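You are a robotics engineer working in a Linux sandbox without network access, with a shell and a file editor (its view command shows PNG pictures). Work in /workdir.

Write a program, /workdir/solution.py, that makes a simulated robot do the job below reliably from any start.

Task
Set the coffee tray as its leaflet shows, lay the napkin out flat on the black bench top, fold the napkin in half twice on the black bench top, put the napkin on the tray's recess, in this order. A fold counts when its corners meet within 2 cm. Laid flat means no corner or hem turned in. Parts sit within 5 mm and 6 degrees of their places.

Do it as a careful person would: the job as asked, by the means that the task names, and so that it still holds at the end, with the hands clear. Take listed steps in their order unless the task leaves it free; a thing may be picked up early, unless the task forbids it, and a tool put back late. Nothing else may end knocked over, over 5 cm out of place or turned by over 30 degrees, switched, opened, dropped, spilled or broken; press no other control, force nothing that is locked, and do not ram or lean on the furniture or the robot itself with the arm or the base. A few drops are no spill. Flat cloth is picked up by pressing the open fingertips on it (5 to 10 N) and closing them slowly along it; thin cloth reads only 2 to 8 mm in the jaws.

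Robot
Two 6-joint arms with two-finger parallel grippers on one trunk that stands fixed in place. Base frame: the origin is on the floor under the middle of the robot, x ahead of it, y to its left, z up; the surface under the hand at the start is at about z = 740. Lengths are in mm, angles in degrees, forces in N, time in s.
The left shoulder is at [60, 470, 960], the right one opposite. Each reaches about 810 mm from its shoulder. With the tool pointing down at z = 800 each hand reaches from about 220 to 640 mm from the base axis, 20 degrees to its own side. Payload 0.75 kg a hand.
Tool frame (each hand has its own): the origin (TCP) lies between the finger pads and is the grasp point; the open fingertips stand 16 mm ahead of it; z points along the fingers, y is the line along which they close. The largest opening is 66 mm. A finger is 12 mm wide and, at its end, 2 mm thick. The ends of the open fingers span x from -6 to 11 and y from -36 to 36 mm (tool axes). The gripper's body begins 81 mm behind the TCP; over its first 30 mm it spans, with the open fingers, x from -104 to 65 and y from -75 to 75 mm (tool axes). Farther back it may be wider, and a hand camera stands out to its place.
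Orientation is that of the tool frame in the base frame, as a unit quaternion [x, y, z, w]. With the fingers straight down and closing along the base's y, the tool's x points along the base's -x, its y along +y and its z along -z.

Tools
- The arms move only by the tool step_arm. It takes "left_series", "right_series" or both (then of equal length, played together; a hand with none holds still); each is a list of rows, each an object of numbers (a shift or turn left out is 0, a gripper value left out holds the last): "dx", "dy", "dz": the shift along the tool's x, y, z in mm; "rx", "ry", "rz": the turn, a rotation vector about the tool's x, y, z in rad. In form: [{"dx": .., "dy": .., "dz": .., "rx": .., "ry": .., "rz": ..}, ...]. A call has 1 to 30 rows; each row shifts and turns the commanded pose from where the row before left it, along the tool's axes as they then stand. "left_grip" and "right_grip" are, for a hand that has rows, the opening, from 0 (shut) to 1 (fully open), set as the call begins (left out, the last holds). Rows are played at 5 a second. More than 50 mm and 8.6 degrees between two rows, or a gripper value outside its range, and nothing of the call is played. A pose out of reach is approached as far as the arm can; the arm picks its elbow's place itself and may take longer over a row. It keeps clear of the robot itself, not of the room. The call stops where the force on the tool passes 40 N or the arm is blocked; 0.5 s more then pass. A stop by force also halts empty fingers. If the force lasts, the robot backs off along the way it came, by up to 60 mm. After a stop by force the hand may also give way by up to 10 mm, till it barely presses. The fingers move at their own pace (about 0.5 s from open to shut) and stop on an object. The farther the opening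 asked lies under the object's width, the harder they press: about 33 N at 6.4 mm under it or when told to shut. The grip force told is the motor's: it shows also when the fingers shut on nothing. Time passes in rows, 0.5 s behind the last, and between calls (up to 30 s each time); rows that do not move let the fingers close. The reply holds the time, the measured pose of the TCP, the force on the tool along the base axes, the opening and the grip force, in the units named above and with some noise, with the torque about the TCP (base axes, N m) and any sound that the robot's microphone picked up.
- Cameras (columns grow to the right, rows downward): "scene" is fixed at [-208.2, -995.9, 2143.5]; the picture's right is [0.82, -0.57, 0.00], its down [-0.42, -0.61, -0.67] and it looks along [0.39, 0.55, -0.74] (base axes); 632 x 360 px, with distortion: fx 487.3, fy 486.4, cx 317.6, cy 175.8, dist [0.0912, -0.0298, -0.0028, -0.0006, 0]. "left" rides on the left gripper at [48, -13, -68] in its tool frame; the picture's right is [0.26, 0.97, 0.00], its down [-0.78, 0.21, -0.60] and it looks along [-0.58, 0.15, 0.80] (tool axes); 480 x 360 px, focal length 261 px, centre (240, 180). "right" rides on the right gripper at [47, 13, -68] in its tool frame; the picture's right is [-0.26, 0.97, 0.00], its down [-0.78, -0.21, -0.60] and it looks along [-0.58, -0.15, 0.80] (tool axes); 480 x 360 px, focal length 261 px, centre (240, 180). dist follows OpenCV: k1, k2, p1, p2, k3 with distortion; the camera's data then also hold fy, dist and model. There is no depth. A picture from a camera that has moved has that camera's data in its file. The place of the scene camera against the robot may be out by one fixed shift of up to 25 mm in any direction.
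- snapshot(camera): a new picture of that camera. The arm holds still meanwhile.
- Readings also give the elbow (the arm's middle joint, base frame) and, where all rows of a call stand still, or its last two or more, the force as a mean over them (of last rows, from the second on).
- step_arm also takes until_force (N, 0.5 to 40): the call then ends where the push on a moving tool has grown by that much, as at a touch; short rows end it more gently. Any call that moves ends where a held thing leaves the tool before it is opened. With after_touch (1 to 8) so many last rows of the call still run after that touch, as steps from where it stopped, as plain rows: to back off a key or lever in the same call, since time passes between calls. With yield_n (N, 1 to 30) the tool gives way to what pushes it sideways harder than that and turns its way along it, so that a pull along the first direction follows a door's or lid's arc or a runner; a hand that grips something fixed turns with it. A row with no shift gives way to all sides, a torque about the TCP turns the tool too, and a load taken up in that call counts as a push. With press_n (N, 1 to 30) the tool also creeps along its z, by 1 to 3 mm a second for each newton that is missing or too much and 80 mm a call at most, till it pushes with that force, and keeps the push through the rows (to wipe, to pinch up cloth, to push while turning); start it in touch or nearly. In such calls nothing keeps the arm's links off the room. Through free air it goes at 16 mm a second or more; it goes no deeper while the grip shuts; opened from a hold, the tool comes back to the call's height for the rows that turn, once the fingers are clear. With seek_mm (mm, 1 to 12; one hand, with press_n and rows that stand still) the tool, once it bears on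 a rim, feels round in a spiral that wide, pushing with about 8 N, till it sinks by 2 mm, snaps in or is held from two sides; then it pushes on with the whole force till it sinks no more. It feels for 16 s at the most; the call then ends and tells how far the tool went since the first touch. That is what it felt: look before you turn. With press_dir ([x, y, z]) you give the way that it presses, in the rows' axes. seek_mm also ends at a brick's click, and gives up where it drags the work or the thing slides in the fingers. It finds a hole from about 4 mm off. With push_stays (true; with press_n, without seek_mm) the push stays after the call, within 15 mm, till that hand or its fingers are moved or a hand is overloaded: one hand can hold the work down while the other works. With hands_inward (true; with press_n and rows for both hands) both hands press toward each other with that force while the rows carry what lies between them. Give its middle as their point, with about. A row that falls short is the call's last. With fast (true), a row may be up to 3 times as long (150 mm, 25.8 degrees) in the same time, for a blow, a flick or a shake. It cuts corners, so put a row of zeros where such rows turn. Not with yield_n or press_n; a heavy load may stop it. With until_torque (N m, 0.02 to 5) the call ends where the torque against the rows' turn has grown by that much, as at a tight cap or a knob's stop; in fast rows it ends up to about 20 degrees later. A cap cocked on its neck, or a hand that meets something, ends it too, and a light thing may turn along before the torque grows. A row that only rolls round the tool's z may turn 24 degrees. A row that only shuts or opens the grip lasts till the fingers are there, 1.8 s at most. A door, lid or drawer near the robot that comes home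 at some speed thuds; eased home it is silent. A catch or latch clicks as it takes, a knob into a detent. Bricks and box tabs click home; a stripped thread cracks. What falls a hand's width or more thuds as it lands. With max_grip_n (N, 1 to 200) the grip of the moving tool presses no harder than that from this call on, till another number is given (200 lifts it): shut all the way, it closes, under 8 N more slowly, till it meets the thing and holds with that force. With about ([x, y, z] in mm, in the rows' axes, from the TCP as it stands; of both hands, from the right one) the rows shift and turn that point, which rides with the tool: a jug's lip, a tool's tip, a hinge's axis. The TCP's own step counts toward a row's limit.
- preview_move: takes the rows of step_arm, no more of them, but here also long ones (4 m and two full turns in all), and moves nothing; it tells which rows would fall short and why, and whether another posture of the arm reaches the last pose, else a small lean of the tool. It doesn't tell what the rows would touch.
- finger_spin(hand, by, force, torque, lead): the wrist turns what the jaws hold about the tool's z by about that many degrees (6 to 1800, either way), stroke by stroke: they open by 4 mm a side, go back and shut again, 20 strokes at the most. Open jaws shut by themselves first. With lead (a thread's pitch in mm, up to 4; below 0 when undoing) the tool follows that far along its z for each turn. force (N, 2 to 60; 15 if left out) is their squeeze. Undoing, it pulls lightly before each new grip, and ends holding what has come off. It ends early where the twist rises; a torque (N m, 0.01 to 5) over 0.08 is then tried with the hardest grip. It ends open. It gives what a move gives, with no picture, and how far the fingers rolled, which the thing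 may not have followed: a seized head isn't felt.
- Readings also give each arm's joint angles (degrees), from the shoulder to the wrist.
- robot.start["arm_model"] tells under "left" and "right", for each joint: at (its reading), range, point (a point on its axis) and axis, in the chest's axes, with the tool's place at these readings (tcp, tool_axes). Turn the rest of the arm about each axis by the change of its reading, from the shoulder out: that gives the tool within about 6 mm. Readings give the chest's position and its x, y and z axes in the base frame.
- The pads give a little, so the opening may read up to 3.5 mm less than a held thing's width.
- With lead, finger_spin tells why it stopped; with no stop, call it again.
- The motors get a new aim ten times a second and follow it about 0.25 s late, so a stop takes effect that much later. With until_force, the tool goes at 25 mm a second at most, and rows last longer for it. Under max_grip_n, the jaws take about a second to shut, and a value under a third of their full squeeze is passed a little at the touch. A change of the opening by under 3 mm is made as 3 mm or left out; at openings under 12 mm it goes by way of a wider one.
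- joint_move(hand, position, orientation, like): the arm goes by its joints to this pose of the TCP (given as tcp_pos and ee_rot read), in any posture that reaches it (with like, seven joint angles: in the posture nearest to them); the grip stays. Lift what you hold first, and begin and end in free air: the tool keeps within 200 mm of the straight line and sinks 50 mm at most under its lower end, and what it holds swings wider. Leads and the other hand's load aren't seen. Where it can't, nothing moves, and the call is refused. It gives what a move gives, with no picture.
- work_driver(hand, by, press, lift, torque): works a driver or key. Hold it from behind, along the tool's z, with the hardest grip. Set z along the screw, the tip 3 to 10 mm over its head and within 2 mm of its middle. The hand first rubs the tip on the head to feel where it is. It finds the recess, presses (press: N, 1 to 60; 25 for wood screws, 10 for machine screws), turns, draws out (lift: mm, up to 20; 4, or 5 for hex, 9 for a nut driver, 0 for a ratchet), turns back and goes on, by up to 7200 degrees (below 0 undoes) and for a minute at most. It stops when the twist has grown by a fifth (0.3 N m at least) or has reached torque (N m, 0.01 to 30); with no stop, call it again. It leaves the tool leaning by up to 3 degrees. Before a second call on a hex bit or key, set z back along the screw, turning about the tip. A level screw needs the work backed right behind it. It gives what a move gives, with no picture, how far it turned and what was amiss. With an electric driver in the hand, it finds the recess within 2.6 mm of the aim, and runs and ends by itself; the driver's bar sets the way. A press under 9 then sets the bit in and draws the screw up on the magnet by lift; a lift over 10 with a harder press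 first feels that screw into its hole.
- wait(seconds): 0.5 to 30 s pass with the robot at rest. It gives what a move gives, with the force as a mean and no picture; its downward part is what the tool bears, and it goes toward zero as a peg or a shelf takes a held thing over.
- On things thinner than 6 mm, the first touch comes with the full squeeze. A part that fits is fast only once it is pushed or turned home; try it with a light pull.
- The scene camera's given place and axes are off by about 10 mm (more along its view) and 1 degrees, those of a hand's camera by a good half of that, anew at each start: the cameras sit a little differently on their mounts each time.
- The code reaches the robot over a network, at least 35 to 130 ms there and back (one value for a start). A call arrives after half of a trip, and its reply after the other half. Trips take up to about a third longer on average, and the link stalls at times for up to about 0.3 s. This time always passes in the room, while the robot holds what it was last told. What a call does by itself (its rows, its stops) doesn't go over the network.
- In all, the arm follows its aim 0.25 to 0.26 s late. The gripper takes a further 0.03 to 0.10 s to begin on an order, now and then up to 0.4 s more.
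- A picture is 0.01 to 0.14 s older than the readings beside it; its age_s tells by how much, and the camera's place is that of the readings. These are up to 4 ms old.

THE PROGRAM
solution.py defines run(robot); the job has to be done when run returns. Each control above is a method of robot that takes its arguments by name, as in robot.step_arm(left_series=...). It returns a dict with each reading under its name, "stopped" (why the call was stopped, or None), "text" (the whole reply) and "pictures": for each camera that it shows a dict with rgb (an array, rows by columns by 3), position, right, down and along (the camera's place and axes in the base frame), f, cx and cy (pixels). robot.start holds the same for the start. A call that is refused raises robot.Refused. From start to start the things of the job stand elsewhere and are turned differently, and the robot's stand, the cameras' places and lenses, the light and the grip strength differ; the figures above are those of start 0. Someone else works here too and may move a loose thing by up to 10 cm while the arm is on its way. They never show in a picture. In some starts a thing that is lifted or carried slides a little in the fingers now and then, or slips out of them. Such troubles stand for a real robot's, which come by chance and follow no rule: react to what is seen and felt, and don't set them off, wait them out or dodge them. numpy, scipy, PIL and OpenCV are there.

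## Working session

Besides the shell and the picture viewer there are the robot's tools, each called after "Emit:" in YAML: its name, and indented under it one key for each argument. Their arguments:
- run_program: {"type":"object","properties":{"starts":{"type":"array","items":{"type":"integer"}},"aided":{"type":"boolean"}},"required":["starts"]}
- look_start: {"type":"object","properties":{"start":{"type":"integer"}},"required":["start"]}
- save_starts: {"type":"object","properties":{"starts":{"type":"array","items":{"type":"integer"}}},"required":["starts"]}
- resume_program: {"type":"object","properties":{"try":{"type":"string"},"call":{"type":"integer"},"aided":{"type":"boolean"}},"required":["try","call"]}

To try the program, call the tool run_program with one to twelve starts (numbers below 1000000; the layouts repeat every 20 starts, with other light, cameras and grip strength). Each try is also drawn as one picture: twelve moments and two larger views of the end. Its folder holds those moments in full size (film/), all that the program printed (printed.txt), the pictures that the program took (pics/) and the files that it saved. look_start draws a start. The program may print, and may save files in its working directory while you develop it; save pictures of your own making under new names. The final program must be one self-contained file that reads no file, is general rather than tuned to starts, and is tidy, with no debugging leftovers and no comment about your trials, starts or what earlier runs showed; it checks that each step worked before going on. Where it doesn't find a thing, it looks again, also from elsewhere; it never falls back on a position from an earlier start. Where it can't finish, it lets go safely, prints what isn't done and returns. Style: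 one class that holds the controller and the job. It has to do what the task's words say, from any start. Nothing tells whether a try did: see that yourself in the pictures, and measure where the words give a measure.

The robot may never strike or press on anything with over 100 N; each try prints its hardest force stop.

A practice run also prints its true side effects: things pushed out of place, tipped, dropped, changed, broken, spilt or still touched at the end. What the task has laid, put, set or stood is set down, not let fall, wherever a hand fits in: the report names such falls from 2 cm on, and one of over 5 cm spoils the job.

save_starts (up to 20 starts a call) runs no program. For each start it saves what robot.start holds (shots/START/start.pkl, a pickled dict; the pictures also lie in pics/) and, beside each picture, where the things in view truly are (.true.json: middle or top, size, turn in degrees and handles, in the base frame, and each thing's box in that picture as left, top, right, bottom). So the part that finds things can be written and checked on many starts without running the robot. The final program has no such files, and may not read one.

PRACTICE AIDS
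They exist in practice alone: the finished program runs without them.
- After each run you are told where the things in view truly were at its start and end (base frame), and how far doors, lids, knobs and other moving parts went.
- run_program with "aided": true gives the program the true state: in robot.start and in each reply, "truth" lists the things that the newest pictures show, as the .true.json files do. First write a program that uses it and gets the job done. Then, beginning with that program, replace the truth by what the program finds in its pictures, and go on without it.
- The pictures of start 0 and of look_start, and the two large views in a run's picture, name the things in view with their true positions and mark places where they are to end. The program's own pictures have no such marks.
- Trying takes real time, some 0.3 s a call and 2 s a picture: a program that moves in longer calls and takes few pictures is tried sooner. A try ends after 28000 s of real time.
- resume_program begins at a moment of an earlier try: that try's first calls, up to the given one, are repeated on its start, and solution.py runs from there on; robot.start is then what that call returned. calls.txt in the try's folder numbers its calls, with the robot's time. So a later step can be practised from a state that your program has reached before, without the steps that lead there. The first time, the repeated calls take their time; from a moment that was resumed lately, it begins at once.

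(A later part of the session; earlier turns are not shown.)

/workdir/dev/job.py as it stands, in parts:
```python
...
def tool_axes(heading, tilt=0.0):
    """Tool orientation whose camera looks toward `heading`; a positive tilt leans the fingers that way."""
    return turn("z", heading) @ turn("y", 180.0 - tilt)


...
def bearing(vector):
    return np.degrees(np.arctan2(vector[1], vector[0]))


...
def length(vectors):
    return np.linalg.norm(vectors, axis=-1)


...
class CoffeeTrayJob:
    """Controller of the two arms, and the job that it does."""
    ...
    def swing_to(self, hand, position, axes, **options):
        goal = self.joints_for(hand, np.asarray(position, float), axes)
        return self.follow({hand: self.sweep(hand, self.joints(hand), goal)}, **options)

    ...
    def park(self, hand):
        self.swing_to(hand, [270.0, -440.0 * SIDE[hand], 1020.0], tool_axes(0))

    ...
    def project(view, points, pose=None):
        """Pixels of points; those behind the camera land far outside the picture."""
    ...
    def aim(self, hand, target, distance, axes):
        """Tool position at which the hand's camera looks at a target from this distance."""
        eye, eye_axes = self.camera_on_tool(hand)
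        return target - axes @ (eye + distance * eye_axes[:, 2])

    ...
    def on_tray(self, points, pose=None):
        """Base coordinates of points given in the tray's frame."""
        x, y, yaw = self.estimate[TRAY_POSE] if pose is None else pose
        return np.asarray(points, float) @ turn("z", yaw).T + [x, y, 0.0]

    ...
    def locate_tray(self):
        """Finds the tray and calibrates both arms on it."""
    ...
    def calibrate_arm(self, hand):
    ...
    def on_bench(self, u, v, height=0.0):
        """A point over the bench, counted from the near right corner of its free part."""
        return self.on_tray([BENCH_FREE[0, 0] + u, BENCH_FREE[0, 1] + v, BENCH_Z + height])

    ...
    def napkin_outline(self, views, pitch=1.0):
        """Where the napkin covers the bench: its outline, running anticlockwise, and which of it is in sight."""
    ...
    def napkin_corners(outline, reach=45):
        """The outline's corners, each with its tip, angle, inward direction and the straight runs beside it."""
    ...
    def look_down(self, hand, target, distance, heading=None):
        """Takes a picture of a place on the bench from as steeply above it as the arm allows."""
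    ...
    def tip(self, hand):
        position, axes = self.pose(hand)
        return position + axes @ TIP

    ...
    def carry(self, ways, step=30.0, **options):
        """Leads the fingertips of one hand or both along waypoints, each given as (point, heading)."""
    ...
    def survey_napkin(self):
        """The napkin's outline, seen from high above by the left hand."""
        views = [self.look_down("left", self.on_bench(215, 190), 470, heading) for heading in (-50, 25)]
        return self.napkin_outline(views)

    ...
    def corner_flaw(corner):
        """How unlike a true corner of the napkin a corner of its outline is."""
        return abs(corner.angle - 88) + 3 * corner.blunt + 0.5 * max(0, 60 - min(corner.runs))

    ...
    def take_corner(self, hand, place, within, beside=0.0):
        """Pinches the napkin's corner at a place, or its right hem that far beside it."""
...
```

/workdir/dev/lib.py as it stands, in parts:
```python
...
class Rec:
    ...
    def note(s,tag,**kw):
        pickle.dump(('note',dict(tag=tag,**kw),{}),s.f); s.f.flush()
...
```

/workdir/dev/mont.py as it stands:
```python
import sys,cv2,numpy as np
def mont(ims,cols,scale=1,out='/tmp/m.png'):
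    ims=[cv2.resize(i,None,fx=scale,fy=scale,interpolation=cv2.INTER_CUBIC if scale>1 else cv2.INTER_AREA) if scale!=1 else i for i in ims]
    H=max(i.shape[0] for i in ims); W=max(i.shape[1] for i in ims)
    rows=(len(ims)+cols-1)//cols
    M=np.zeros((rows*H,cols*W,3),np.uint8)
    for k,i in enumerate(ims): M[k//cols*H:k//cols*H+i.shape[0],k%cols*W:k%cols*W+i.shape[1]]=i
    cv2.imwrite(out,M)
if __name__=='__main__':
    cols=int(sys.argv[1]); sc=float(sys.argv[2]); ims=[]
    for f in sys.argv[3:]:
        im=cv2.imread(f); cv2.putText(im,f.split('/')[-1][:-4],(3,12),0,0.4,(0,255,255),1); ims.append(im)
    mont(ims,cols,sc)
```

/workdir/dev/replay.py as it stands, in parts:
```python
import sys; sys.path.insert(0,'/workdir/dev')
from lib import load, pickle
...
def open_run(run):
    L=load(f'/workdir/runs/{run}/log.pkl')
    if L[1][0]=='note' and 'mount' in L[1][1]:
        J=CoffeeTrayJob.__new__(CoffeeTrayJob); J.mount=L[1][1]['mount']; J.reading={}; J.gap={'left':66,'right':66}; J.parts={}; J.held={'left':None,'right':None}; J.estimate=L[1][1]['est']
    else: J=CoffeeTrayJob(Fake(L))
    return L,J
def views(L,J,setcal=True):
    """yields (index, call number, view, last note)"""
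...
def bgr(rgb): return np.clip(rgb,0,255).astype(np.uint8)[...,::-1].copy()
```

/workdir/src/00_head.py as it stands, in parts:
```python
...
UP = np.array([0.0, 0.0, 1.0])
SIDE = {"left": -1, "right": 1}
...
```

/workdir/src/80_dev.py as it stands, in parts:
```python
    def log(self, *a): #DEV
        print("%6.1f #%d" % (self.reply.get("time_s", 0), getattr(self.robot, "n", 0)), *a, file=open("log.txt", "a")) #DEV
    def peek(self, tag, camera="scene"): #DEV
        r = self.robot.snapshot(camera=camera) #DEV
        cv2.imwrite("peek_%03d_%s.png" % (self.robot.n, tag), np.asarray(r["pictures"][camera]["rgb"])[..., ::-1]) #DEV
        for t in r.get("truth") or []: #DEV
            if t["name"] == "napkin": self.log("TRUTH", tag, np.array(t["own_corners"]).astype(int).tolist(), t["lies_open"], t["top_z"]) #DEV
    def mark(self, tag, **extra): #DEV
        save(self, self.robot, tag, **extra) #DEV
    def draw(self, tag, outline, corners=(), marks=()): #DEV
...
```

View /tmp/m.png

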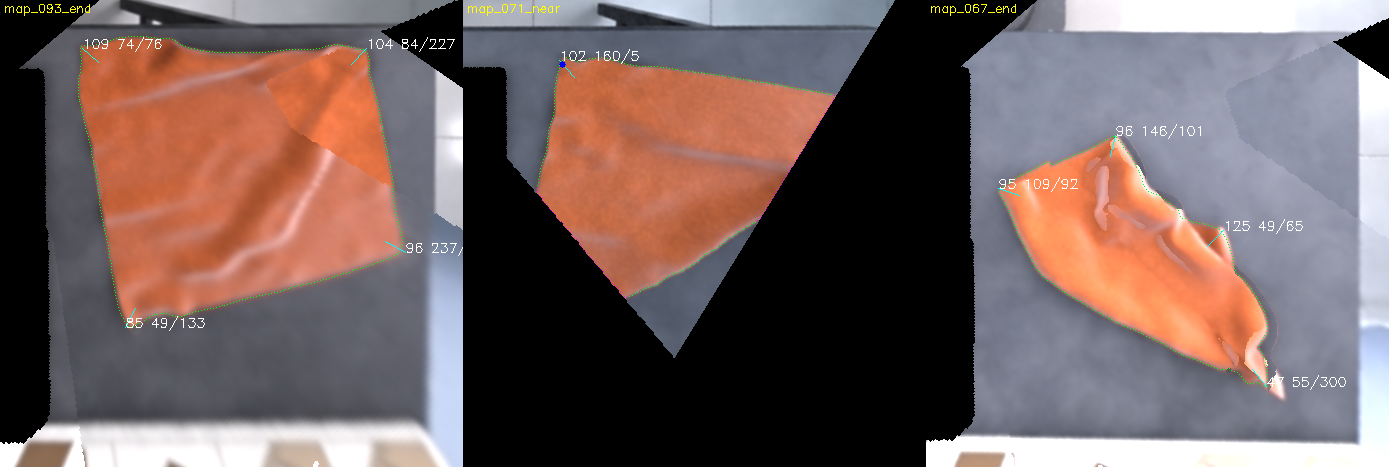

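```bash
cd /workdir; cat >> src/80_dev.py <<'E'
    def truth(self, name="napkin"): #DEV
        return next((t for t in self.reply.get("truth") or [] if name in t["name"]), None) #DEV
    def tell(self, tag, origin=(0, 0, 0)): #DEV
        t = self.truth() #DEV
        if t: self.log("TRUTH", tag, (np.array(t["own_corners"]) - origin).astype(int).tolist(), t["lies_open"], t["top_z"]) #DEV
E
cat > exp/hang.py <<'E'
def run(robot):
    robot=Rec(robot); J=CoffeeTrayJob(robot)
    J.locate_tray()
    for h in SIDE: J.calibrate_arm(h); J.park(h)
    o=J.survey_napkin(); K=J.napkin_corners(o)
    k=min(K,key=lambda k:J.corner_flaw(k)-0.25*k.tip[1])
    J.take_corner('left',k.tip,30)
    top=J.on_bench(200,200,440)
    J.carry({'left':[(J.tip('left')+60*UP,J.heading['left']),(top,-140)]})
    R=tool_axes(60,35); J.swing_to('right',J.aim('right',top-260*UP,400,R),R)
    J.peek('hang','right'); J.tell('hang',top); J.mark('hang')
    def shake(v,n):
        R=J.command['left'][1]; d=R.T@np.array(v,float); row=lambda s:dict(dx=s*d[0],dy=s*d[1],dz=s*d[2])
        J.note(robot.step_arm(left_series=[row(.5)]+[row(s) for s in (-1,1)*n]+[row(-.5),row(0),row(0),row(0)],fast=True)); J.log(J.reply['stopped'],J.gap)
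    shake([0,0,100],3); J.peek('v','right'); J.tell('vert',top)
    shake([100,0,0],3); J.peek('h','right'); J.tell('horiz',top)
    J.note(robot.wait(seconds=10)); J.tell('wait',top)
    for hd in (-95,-50,-5):
        J.carry({'left':[(top,hd)]}); J.peek('r','right'); J.tell('turn',top)
    J.carry({'left':[(J.on_bench(-20,150,420),-180),(J.on_bench(-20,150,330),-180),(J.on_bench(130,150,270),-180),(J.on_bench(410,150,20),-180)]})
    J.tell('kite'); o=J.napkin_outline([J.look_down('right',J.on_bench(100,130),330)]); J.draw('kite',o,J.napkin_corners(o)); J.mark('kite')
E
python3 dev/build.py exp/hang.py
```

```text
NO ATTRIBUTE part_hull 518
```

Emit:
run_program:
  starts: [0,7,9]
  aided: true

```text
start 0: the program ran to its end; ended at 116 s after 61 calls; force stops 0; side effects: ct napkin is still touched; picture: runs/023_start0/film.png
truly, at the start (base frame, mm): small water glass middle [610.0, -238.0, 776.0], turned -57.0 degrees; brass candle dish middle [503.0, -238.0, 746.0], turned -80.0 degrees; mini pumpkin middle [724.0, -266.0, 763.0], turned -94.0 degrees; red sugar pot middle [415.0, -242.0, 759.0], turned -90.0 degrees; little cream jug middle [333.0, -235.0, 766.0], turned -163.0 degrees; little saucer middle [381.0, -321.0, 748.0], turned -96.0 degrees; green coffee cup middle [298.0, -318.0, 765.0], turned -84.0 degrees; wooden sugar lid middle [482.0, -319.0, 753.0], turned -84.0 degrees; night light candle middle [590.0, -313.0, 751.0], turned -112.0 degrees; napkin middle [500.0, 206.0, 757.0], its own corners [[496.0, 313.0, 742.0], [491.0, 222.0, 740.0], [450.0, 119.0, 741.0], [461.0, 116.0, 743.0]], 21% lying open; black bench top top [545.0, 33.0, 740.0], turned 90.0 degrees; tray's recess top [391.0, -72.0, 748.0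], turned -90.0 degrees; oak coffee tray middle [460.0, -72.0, 749.0], turned -90.0 degrees; raffia spool middle [395.0, -435.0, 754.0], turned -90.0 degrees; pin frog middle [315.0, -435.0, 750.0], turned -90.0 degrees; stem tape middle [475.0, -435.0, 749.0], turned -90.0 degrees
truly, at the end (base frame, mm): small water glass middle [610.0, -238.0, 776.0], turned -57.0 degrees; brass candle dish middle [503.0, -238.0, 746.0], turned -80.0 degrees; mini pumpkin middle [724.0, -266.0, 763.0], turned -94.0 degrees; red sugar pot middle [415.0, -242.0, 759.0], turned -90.0 degrees; little cream jug middle [333.0, -235.0, 766.0], turned -163.0 degrees; little saucer middle [381.0, -321.0, 748.0], turned -96.0 degrees; green coffee cup middle [298.0, -318.0, 765.0], turned -84.0 degrees; wooden sugar lid middle [482.0, -319.0, 753.0], turned -84.0 degrees; night light candle middle [590.0, -313.0, 751.0], turned -112.0 degrees; napkin middle [513.0, 187.0, 746.0], its own corners [[664.0, 165.0, 775.0], [502.0, 244.0, 741.0], [334.0, 88.0, 742.0], [427.0, 234.0, 741.0]], 44% lying open; black bench top top [545.0, 33.0, 740.0], turned 90.0 degrees; tray's recess top [391.0, -72.0, 748.0], turned -90.0 degrees; tray leaflet middle [754.0, 220.0, 873.0], turned -90.0 degrees; oak coffee tray middle [460.0, -72.0, 749.0], turned -90.0 degrees
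truly, parts that move: brown box right front ear turns from 90 (shut) to 0 (open) degrees: -0 at the start, -0 to -0 on the way, -0 at the end; brown box inner wall turns from 90 (shut) to 0 (open) degrees: -0 at the start, -0 to -0 on the way, -0 at the end

start 7: the program ran to its end; ended at 95 s after 56 calls; force stops 0; side effects: ct napkin is still touched; picture: runs/023_start7/film.png
truly, at the start (base frame, mm): small water glass middle [581.0, -346.0, 776.0], turned -99.0 degrees; brass candle dish middle [508.0, -340.0, 746.0], turned -91.0 degrees; mini pumpkin middle [552.0, -435.0, 763.0], turned -37.0 degrees; red sugar pot middle [428.0, -341.0, 759.0], turned -105.0 degrees; little cream jug middle [346.0, -338.0, 766.0], turned 2.0 degrees; little saucer middle [395.0, -426.0, 748.0], turned -90.0 degrees; green coffee cup middle [302.0, -416.0, 765.0], turned -82.0 degrees; wooden sugar lid middle [465.0, -420.0, 753.0], turned -90.0 degrees; night light candle middle [730.0, -271.0, 751.0], turned -150.0 degrees; napkin middle [502.0, 84.0, 755.0], its own corners [[531.0, 180.0, 741.0], [486.0, 103.0, 740.0], [418.0, 3.0, 741.0], [510.0, 64.0, 776.0]], 23% lying open; black bench top top [545.0, -67.0, 740.0], turned 90.0 degrees; tray's recess top [391.0, -172.0, 748.0], turned -90.0 degrees; stem tape middle [475.0, -535.0, 749.0], turned -90.0 degrees; raffia spool middle [395.0, -535.0, 754.0], turned -90.0 degrees; votive middle [555.0, -530.0, 753.0], turned -90.0 degrees; oak coffee tray middle [460.0, -172.0, 749.0], turned -90.0 degrees
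truly, at the end (base frame, mm): small water glass middle [581.0, -346.0, 776.0], turned -99.0 degrees; brass candle dish middle [508.0, -340.0, 746.0], turned -91.0 degrees; mini pumpkin middle [552.0, -435.0, 763.0], turned -37.0 degrees; little cream jug middle [346.0, -338.0, 766.0], turned 2.0 degrees; green coffee cup middle [302.0, -416.0, 765.0], turned -82.0 degrees; wooden sugar lid middle [465.0, -420.0, 753.0], turned -90.0 degrees; night light candle middle [730.0, -271.0, 751.0], turned -150.0 degrees; napkin middle [511.0, 88.0, 747.0], its own corners [[663.0, 57.0, 769.0], [503.0, 146.0, 741.0], [322.0, 144.0, 747.0], [456.0, 71.0, 741.0]], 39% lying open; black bench top top [545.0, -67.0, 740.0], turned 90.0 degrees; tray's recess top [391.0, -172.0, 748.0], turned -90.0 degrees; tray leaflet middle [754.0, 113.0, 873.0], turned -90.0 degrees; oak coffee tray middle [460.0, -172.0, 749.0], turned -90.0 degrees
truly, parts that move: brown box inner wall turns from 90 (shut) to 0 (open) degrees: -0 at the start, -0 to -0 on the way, -0 at the end

start 9: the program ran to its end; ended at 108 s after 58 calls; force stops 0; side effects: guest tray sheet is still touched; ct napkin is still touched; picture: runs/023_start9/film.png
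truly, at the start (base frame, mm): small water glass middle [655.0, -232.0, 776.0], turned 85.0 degrees; brass candle dish middle [545.0, -262.0, 746.0], turned -76.0 degrees; mini pumpkin middle [637.0, -310.0, 763.0], turned 86.0 degrees; red sugar pot middle [436.0, -243.0, 759.0], turned -80.0 degrees; little cream jug middle [318.0, -225.0, 766.0], turned 0.0 degrees; little saucer middle [377.0, -318.0, 748.0], turned -89.0 degrees; green coffee cup middle [287.0, -314.0, 765.0], turned 41.0 degrees; wooden sugar lid middle [466.0, -325.0, 753.0], turned -92.0 degrees; night light candle middle [563.0, -327.0, 751.0], turned 88.0 degrees; napkin middle [432.0, 214.0, 758.0], its own corners [[474.0, 328.0, 741.0], [439.0, 239.0, 741.0], [337.0, 124.0, 741.0], [447.0, 203.0, 775.0]], 22% lying open; black bench top top [545.0, 33.0, 740.0], turned 90.0 degrees; tray's recess top [391.0, -72.0, 748.0], turned -90.0 degrees; oak coffee tray middle [460.0, -72.0, 749.0], turned -90.0 degrees; raffia spool middle [395.0, -435.0, 754.0], turned -90.0 degrees; pin frog middle [315.0, -435.0, 750.0], turned -90.0 degrees; stem tape middle [475.0, -435.0, 749.0], turned -90.0 degrees
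truly, at the end (base frame, mm): small water glass middle [655.0, -232.0, 776.0], turned 85.0 degrees; brass candle dish middle [545.0, -262.0, 746.0], turned -76.0 degrees; mini pumpkin middle [637.0, -310.0, 763.0], turned 86.0 degrees; red sugar pot middle [436.0, -243.0, 759.0], turned -80.0 degrees; little cream jug middle [318.0, -225.0, 766.0], turned 0.0 degrees; little saucer middle [377.0, -318.0, 748.0], turned -89.0 degrees; green coffee cup middle [287.0, -314.0, 765.0], turned 41.0 degrees; wooden sugar lid middle [466.0, -325.0, 753.0], turned -92.0 degrees; night light candle middle [563.0, -327.0, 751.0], turned 88.0 degrees; napkin middle [481.0, 186.0, 751.0], its own corners [[668.0, 193.0, 788.0], [493.0, 219.0, 743.0], [280.0, 240.0, 750.0], [451.0, 186.0, 741.0]], 35% lying open; black bench top top [545.0, 33.0, 740.0], turned 90.0 degrees; tray's recess top [391.0, -72.0, 748.0], turned -90.0 degrees; tray leaflet middle [754.0, 212.0, 873.0], turned -90.0 degrees; oak coffee tray middle [460.0, -72.0, 749.0], turned -90.0 degrees
truly, parts that move: brown box inner wall turns from 90 (shut) to 0 (open) degrees: -0 at the start, -0 to -0 on the way, -0 at the end; brown box right front ear turns from 90 (shut) to 0 (open) degrees: -0 at the start, -0 to -0 on the way, -0 at the end; brown box front wall turns from 90 (shut) to 0 (open) degrees: -0 at the start, -0 to -0 on the way, -0 at the end; brown box right side turns from 90 (shut) to 0 (open) degrees: -0 at the start, -0 to -0 on the way, -0 at the end; brown box left front ear turns from 90 (shut) to 0 (open) degrees: -0 at the start, -0 to -0 on the way, -0 at the end
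```

```bash
cd /workdir; for s in 0 7 9; do echo == $s; grep -v calibrate runs/023_start$s/log.txt | awk '!/TRUTH (hang|v|h|r) .*\[\[[0-9][0-9][0-9]/' | cut -c1-170; done; python3 dev/mont.py 7 0.45 $(for s in 0 7 9; do ls runs/023_start$s/peek_*.png runs/023_start$s/map*kite.png | sort -t_ -k3; done)
```

```text
== 0
  69.8 #40 press left 36.0 [ 1.5  -0.09  2.39] [1.4, 0.1, 8.2] -20 -20 0
  73.8 #42 firm left 3.1 [ 0.91 -3.76  2.71] [-3.0, 0.8, 7.3] -20 -20 0
  82.2 #45 TRUTH hang [[28, -2, -13], [-9, 50, -227], [68, -9, -359], [-64, 14, -254]] 0.11 1192.0
  82.2 #45 CHECKPOINT hang call 45
  83.5 #46 None {'left': 2.0, 'right': 66.0}
  83.5 #47 TRUTH vert [[26, -1, 22], [-10, 54, -193], [62, -14, -324], [-65, 21, -219]] 0.11 1227.0
  84.5 #48 None {'left': 2.0, 'right': 66.0}
  84.5 #49 TRUTH horiz [[27, -1, 17], [-10, 51, -198], [67, -8, -330], [-63, 14, -225]] 0.11 1221.0
  95.3 #50 TRUTH wait [[27, -1, 17], [-10, 54, -197], [65, -13, -330], [-63, 15, -224]] 0.12 1222.0
  96.2 #51 STOPPED None ['row 1 (row 1: the arm is stretched; short by 20.0 mm and 6.0 degrees)']
  96.2 #52 TRUTH turn [[26, -1, 19], [-11, 53, -196], [68, -10, -327], [-65, 15, -222]] 0.12 1223.0
 100.8 #55 TRUTH turn [[-8, 37, -13], [-55, -2, -236], [24, 60, -370], [19, -20, -264]] 0.12 1183.0
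 103.0 #57 TRUTH turn [[-30, 21, -14], [-51, -44, -229], [9, 35, -368], [18, 13, -261]] 0.11 1186.0
 114.3 #59 TRUTH kite [[665, 165, 775], [502, 244, 741], [334, 88, 742], [427, 234, 741]] 0.44 776.0
 116.2 #61 CHECKPOINT kite call 61
== 7
  51.8 #35 press left 36.0 [ 0.61  1.46 -1.47] [-6.5, 4.3, 9.8] -46 -46 0
  55.3 #37 firm left 6.2 [-2.65 -4.23 -0.09] [-8.1, 3.3, 11.6] -46 -46 0
  62.2 #40 TRUTH hang [[23, 12, 12], [11, 65, -223], [23, 54, -365], [8, -27, -243]] 0.09 1199.0
  62.2 #40 CHECKPOINT hang call 40
  63.4 #41 None {'left': 1.9, 'right': 66.0}
  63.4 #42 TRUTH vert [[20, 15, 37], [4, 68, -199], [16, 58, -340], [4, -24, -219]] 0.1 1224.0
  64.3 #43 None {'left': 1.9, 'right': 66.0}
  64.3 #44 TRUTH horiz [[20, 14, 36], [10, 64, -200], [23, 51, -341], [0, -27, -219]] 0.09 1223.0
  74.9 #45 TRUTH wait [[20, 14, 36], [7, 65, -200], [21, 53, -341], [3, -27, -219]] 0.09 1223.0
  75.7 #46 STOPPED None ['row 1 (row 1: the arm is stretched; short by 16.0 mm and 5.0 degrees)']
  75.7 #47 TRUTH turn [[19, 15, 36], [6, 64, -200], [20, 52, -341], [3, -27, -219]] 0.1 1223.0
  80.0 #50 TRUTH turn [[-13, 29, -7], [-81, 23, -234], [-62, -1, -375], [21, 21, -248]] 0.11 1190.0
  82.0 #52 TRUTH turn [[-33, 13, -10], [-72, -31, -235], [-59, -35, -374], [8, 19, -249]] 0.11 1186.0
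  93.3 #54 TRUTH kite [[664, 58, 770], [503, 146, 741], [322, 144, 747], [456, 71, 741]] 0.39 780.0
  95.3 #56 CHECKPOINT kite call 56
== 9
  63.5 #37 press left 35.8 [ 1.27 -0.79  2.59] [-3.5, 1.2, 11.1] -115 -115 0
  67.6 #39 firm left 3.4 [ 2.47 -1.2   2.09] [3.4, -1.9, 12.2] -115 -115 0
  75.1 #42 TRUTH hang [[2, 8, 15], [-27, 30, -230], [-43, -43, -348], [-17, 26, -212]] 0.1 1197.0
  75.1 #42 CHECKPOINT hang call 42
  76.4 #43 None {'left': 2.4, 'right': 65.9}
  76.4 #44 TRUTH vert [[0, 9, 50], [-26, 30, -196], [-48, -43, -313], [-20, 26, -177]] 0.1 1232.0
  77.3 #45 None {'left': 2.4, 'right': 65.9}
  77.3 #46 TRUTH horiz [[0, 9, 47], [-26, 28, -199], [-43, -37, -316], [-19, 26, -179]] 0.09 1229.0
  88.0 #47 TRUTH wait [[0, 9, 47], [-27, 29, -199], [-45, -42, -316], [-20, 26, -179]] 0.1 1230.0
  88.9 #48 STOPPED None ['row 1 (row 1: joint 5 at its end (1 is at the shoulder); short by 24.0 mm and 6.0 degrees)']
  88.9 #49 TRUTH turn [[0, 9, 48], [-29, 30, -198], [-44, -39, -315], [-20, 27, -178]] 0.1 1231.0
  93.3 #52 TRUTH turn [[-16, 10, 4], [-30, -12, -235], [24, -30, -353], [-33, -9, -219]] 0.09 1194.0
  95.4 #54 TRUTH turn [[-23, 0, 5], [-25, -26, -233], [38, -3, -356], [-24, -28, -223]] 0.09 1193.0
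 106.7 #56 TRUTH kite [[668, 193, 788], [493, 219, 743], [280, 240, 750], [451, 186, 741]] 0.35 788.0
 108.3 #58 CHECKPOINT kite call 58
```

View /tmp/m.png

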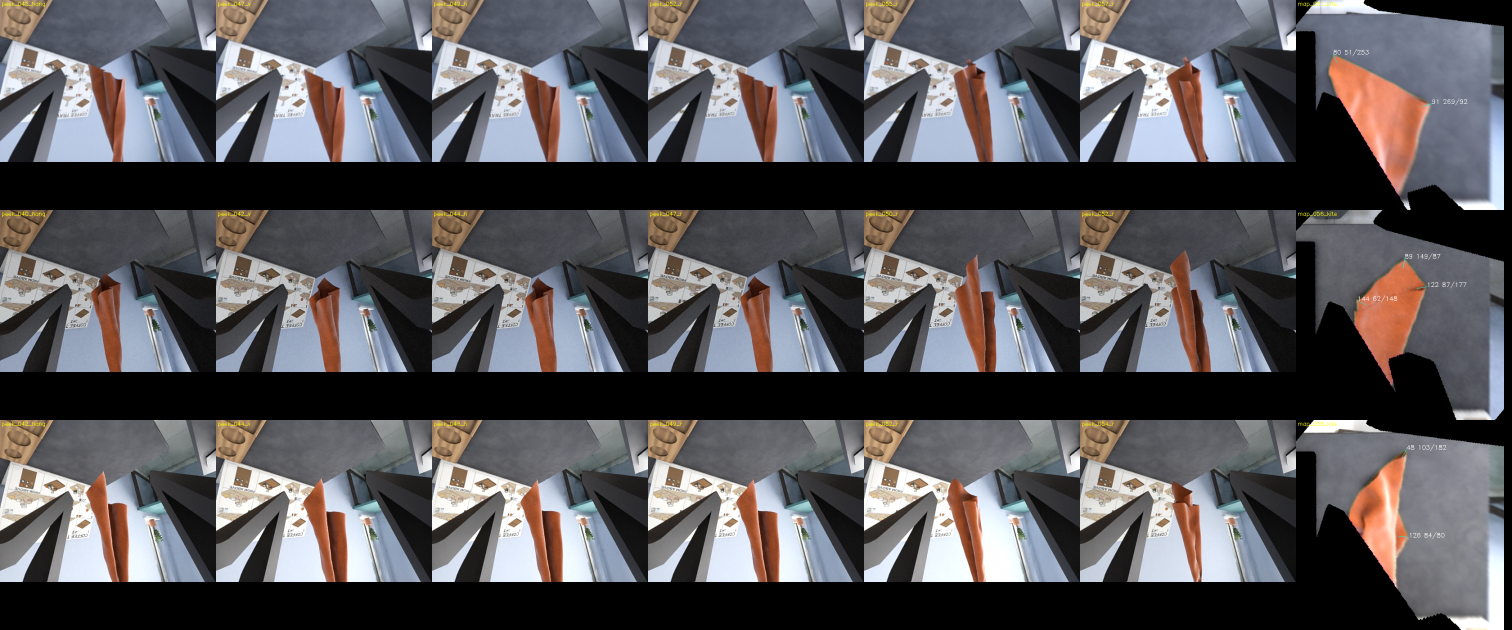

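```bash
cd /workdir; cat > dev/corn.py <<'E'
import sys; sys.path.insert(0,'/workdir/dev')
from replay import *
ims=[]
for run in sys.argv[1:]:
    L,J=open_run(run); 
    ck=[kw for n,kw,r in L if n=='note' and 'est' in kw][0]; J.estimate=ck['est']
    V=[v for i,n,v,note in views(L,J,False)]
    k=max(i for i,v in enumerate(V) if v.camera=='right' and i<18 and V[i+1].camera=='left' and V[i+2].camera=='left')
    V=V[k+1:k+3]; N=[t for t in V[1].truth if t['name']=='napkin'][0]; ty=round((J.estimate[35]+72)/100)*100-72
    C=J.on_tray(np.array(N['own_corners'])-[460,ty,0]); o=J.napkin_outline(V); c=o.points.mean(0); print(run)
    for k in J.napkin_corners(o):
        if k.angle<115: d=length(C-k.tip); print('  ',(k.tip-c)[:2].round(),'ang %.0f'%k.angle,[int(r) for r in k.runs],'blunt %.1f'%k.blunt,'in %.0f'%bearing(k.inward),'-> own',d.argmin(),round(d.min()))
    v=V[0]; p=J.project(v,c).astype(int); im=bgr(v.raw)[max(p[1]-80,0):p[1]+80,max(p[0]-80,0):p[0]+80].copy()
    q=J.project(v,C)-[max(p[0]-80,0),max(p[1]-80,0)]
    for j,a in enumerate(q): cv2.putText(im,str(j),tuple(a.astype(int)),0,0.3,(0,255,0))
    ims.append(im)
mont(ims,4,2)
E
python3 dev/corn.py 022_start0 022_start2 022_start4 022_start13 023_start0 023_start7 023_start9
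```

```text
022_start0
   [  32. -105.] ang 101 [81, 94] blunt 4.4 in 114 -> own 3 77
   [70. 16.] ang 109 [64, 55] blunt 3.6 in -169 -> own 1 81
   [ -2. 114.] ang 95 [58, 144] blunt 2.6 in -103 -> own 0 4
   [-46.  90.] ang 107 [45, 60] blunt 0.8 in -25 -> own 0 48
022_start2
   [  -2. -103.] ang 92 [81, 83] blunt 4.8 in 111 -> own 2 78
   [62. 96.] ang 104 [61, 69] blunt 3.9 in -110 -> own 0 3
   [-104.    8.] ang 96 [107, 61] blunt 3.6 in -19 -> own 3 6
022_start4
   [ 79. -19.] ang 105 [57, 55] blunt 3.2 in 175 -> own 3 92
   [ 30. 137.] ang 88 [52, 103] blunt 2.1 in -115 -> own 0 6
   [-12. 119.] ang 100 [5, 52] blunt 6.4 in -30 -> own 0 44
   [-54.  59.] ang 81 [48, 57] blunt 7.2 in -28 -> own 1 55
022_start13
   [141. 150.] ang 32 [56, 286] blunt 6.9 in -130 -> own 2 20
023_start0
   [  32. -105.] ang 101 [81, 94] blunt 4.3 in 114 -> own 3 77
   [70. 16.] ang 110 [63, 56] blunt 3.6 in -168 -> own 1 81
   [ -2. 113.] ang 96 [5, 145] blunt 3.2 in -104 -> own 0 4
   [-47.  90.] ang 106 [45, 58] blunt 1.5 in -24 -> own 0 48Traceback (most recent call last):
  File "/workdir/dev/corn.py", line 8, in <module>
    k=max(i for i,v in enumerate(V) if v.camera=='right' and i<18 and V[i+1].camera=='left' and V[i+2].camera=='left')
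  File "/workdir/dev/corn.py", line 8, in <genexpr>
    k=max(i for i,v in enumerate(V) if v.camera=='right' and i<18 and V[i+1].camera=='left' and V[i+2].camera=='left')
                                                                      ~^^^^^
IndexError: list index out of range
```

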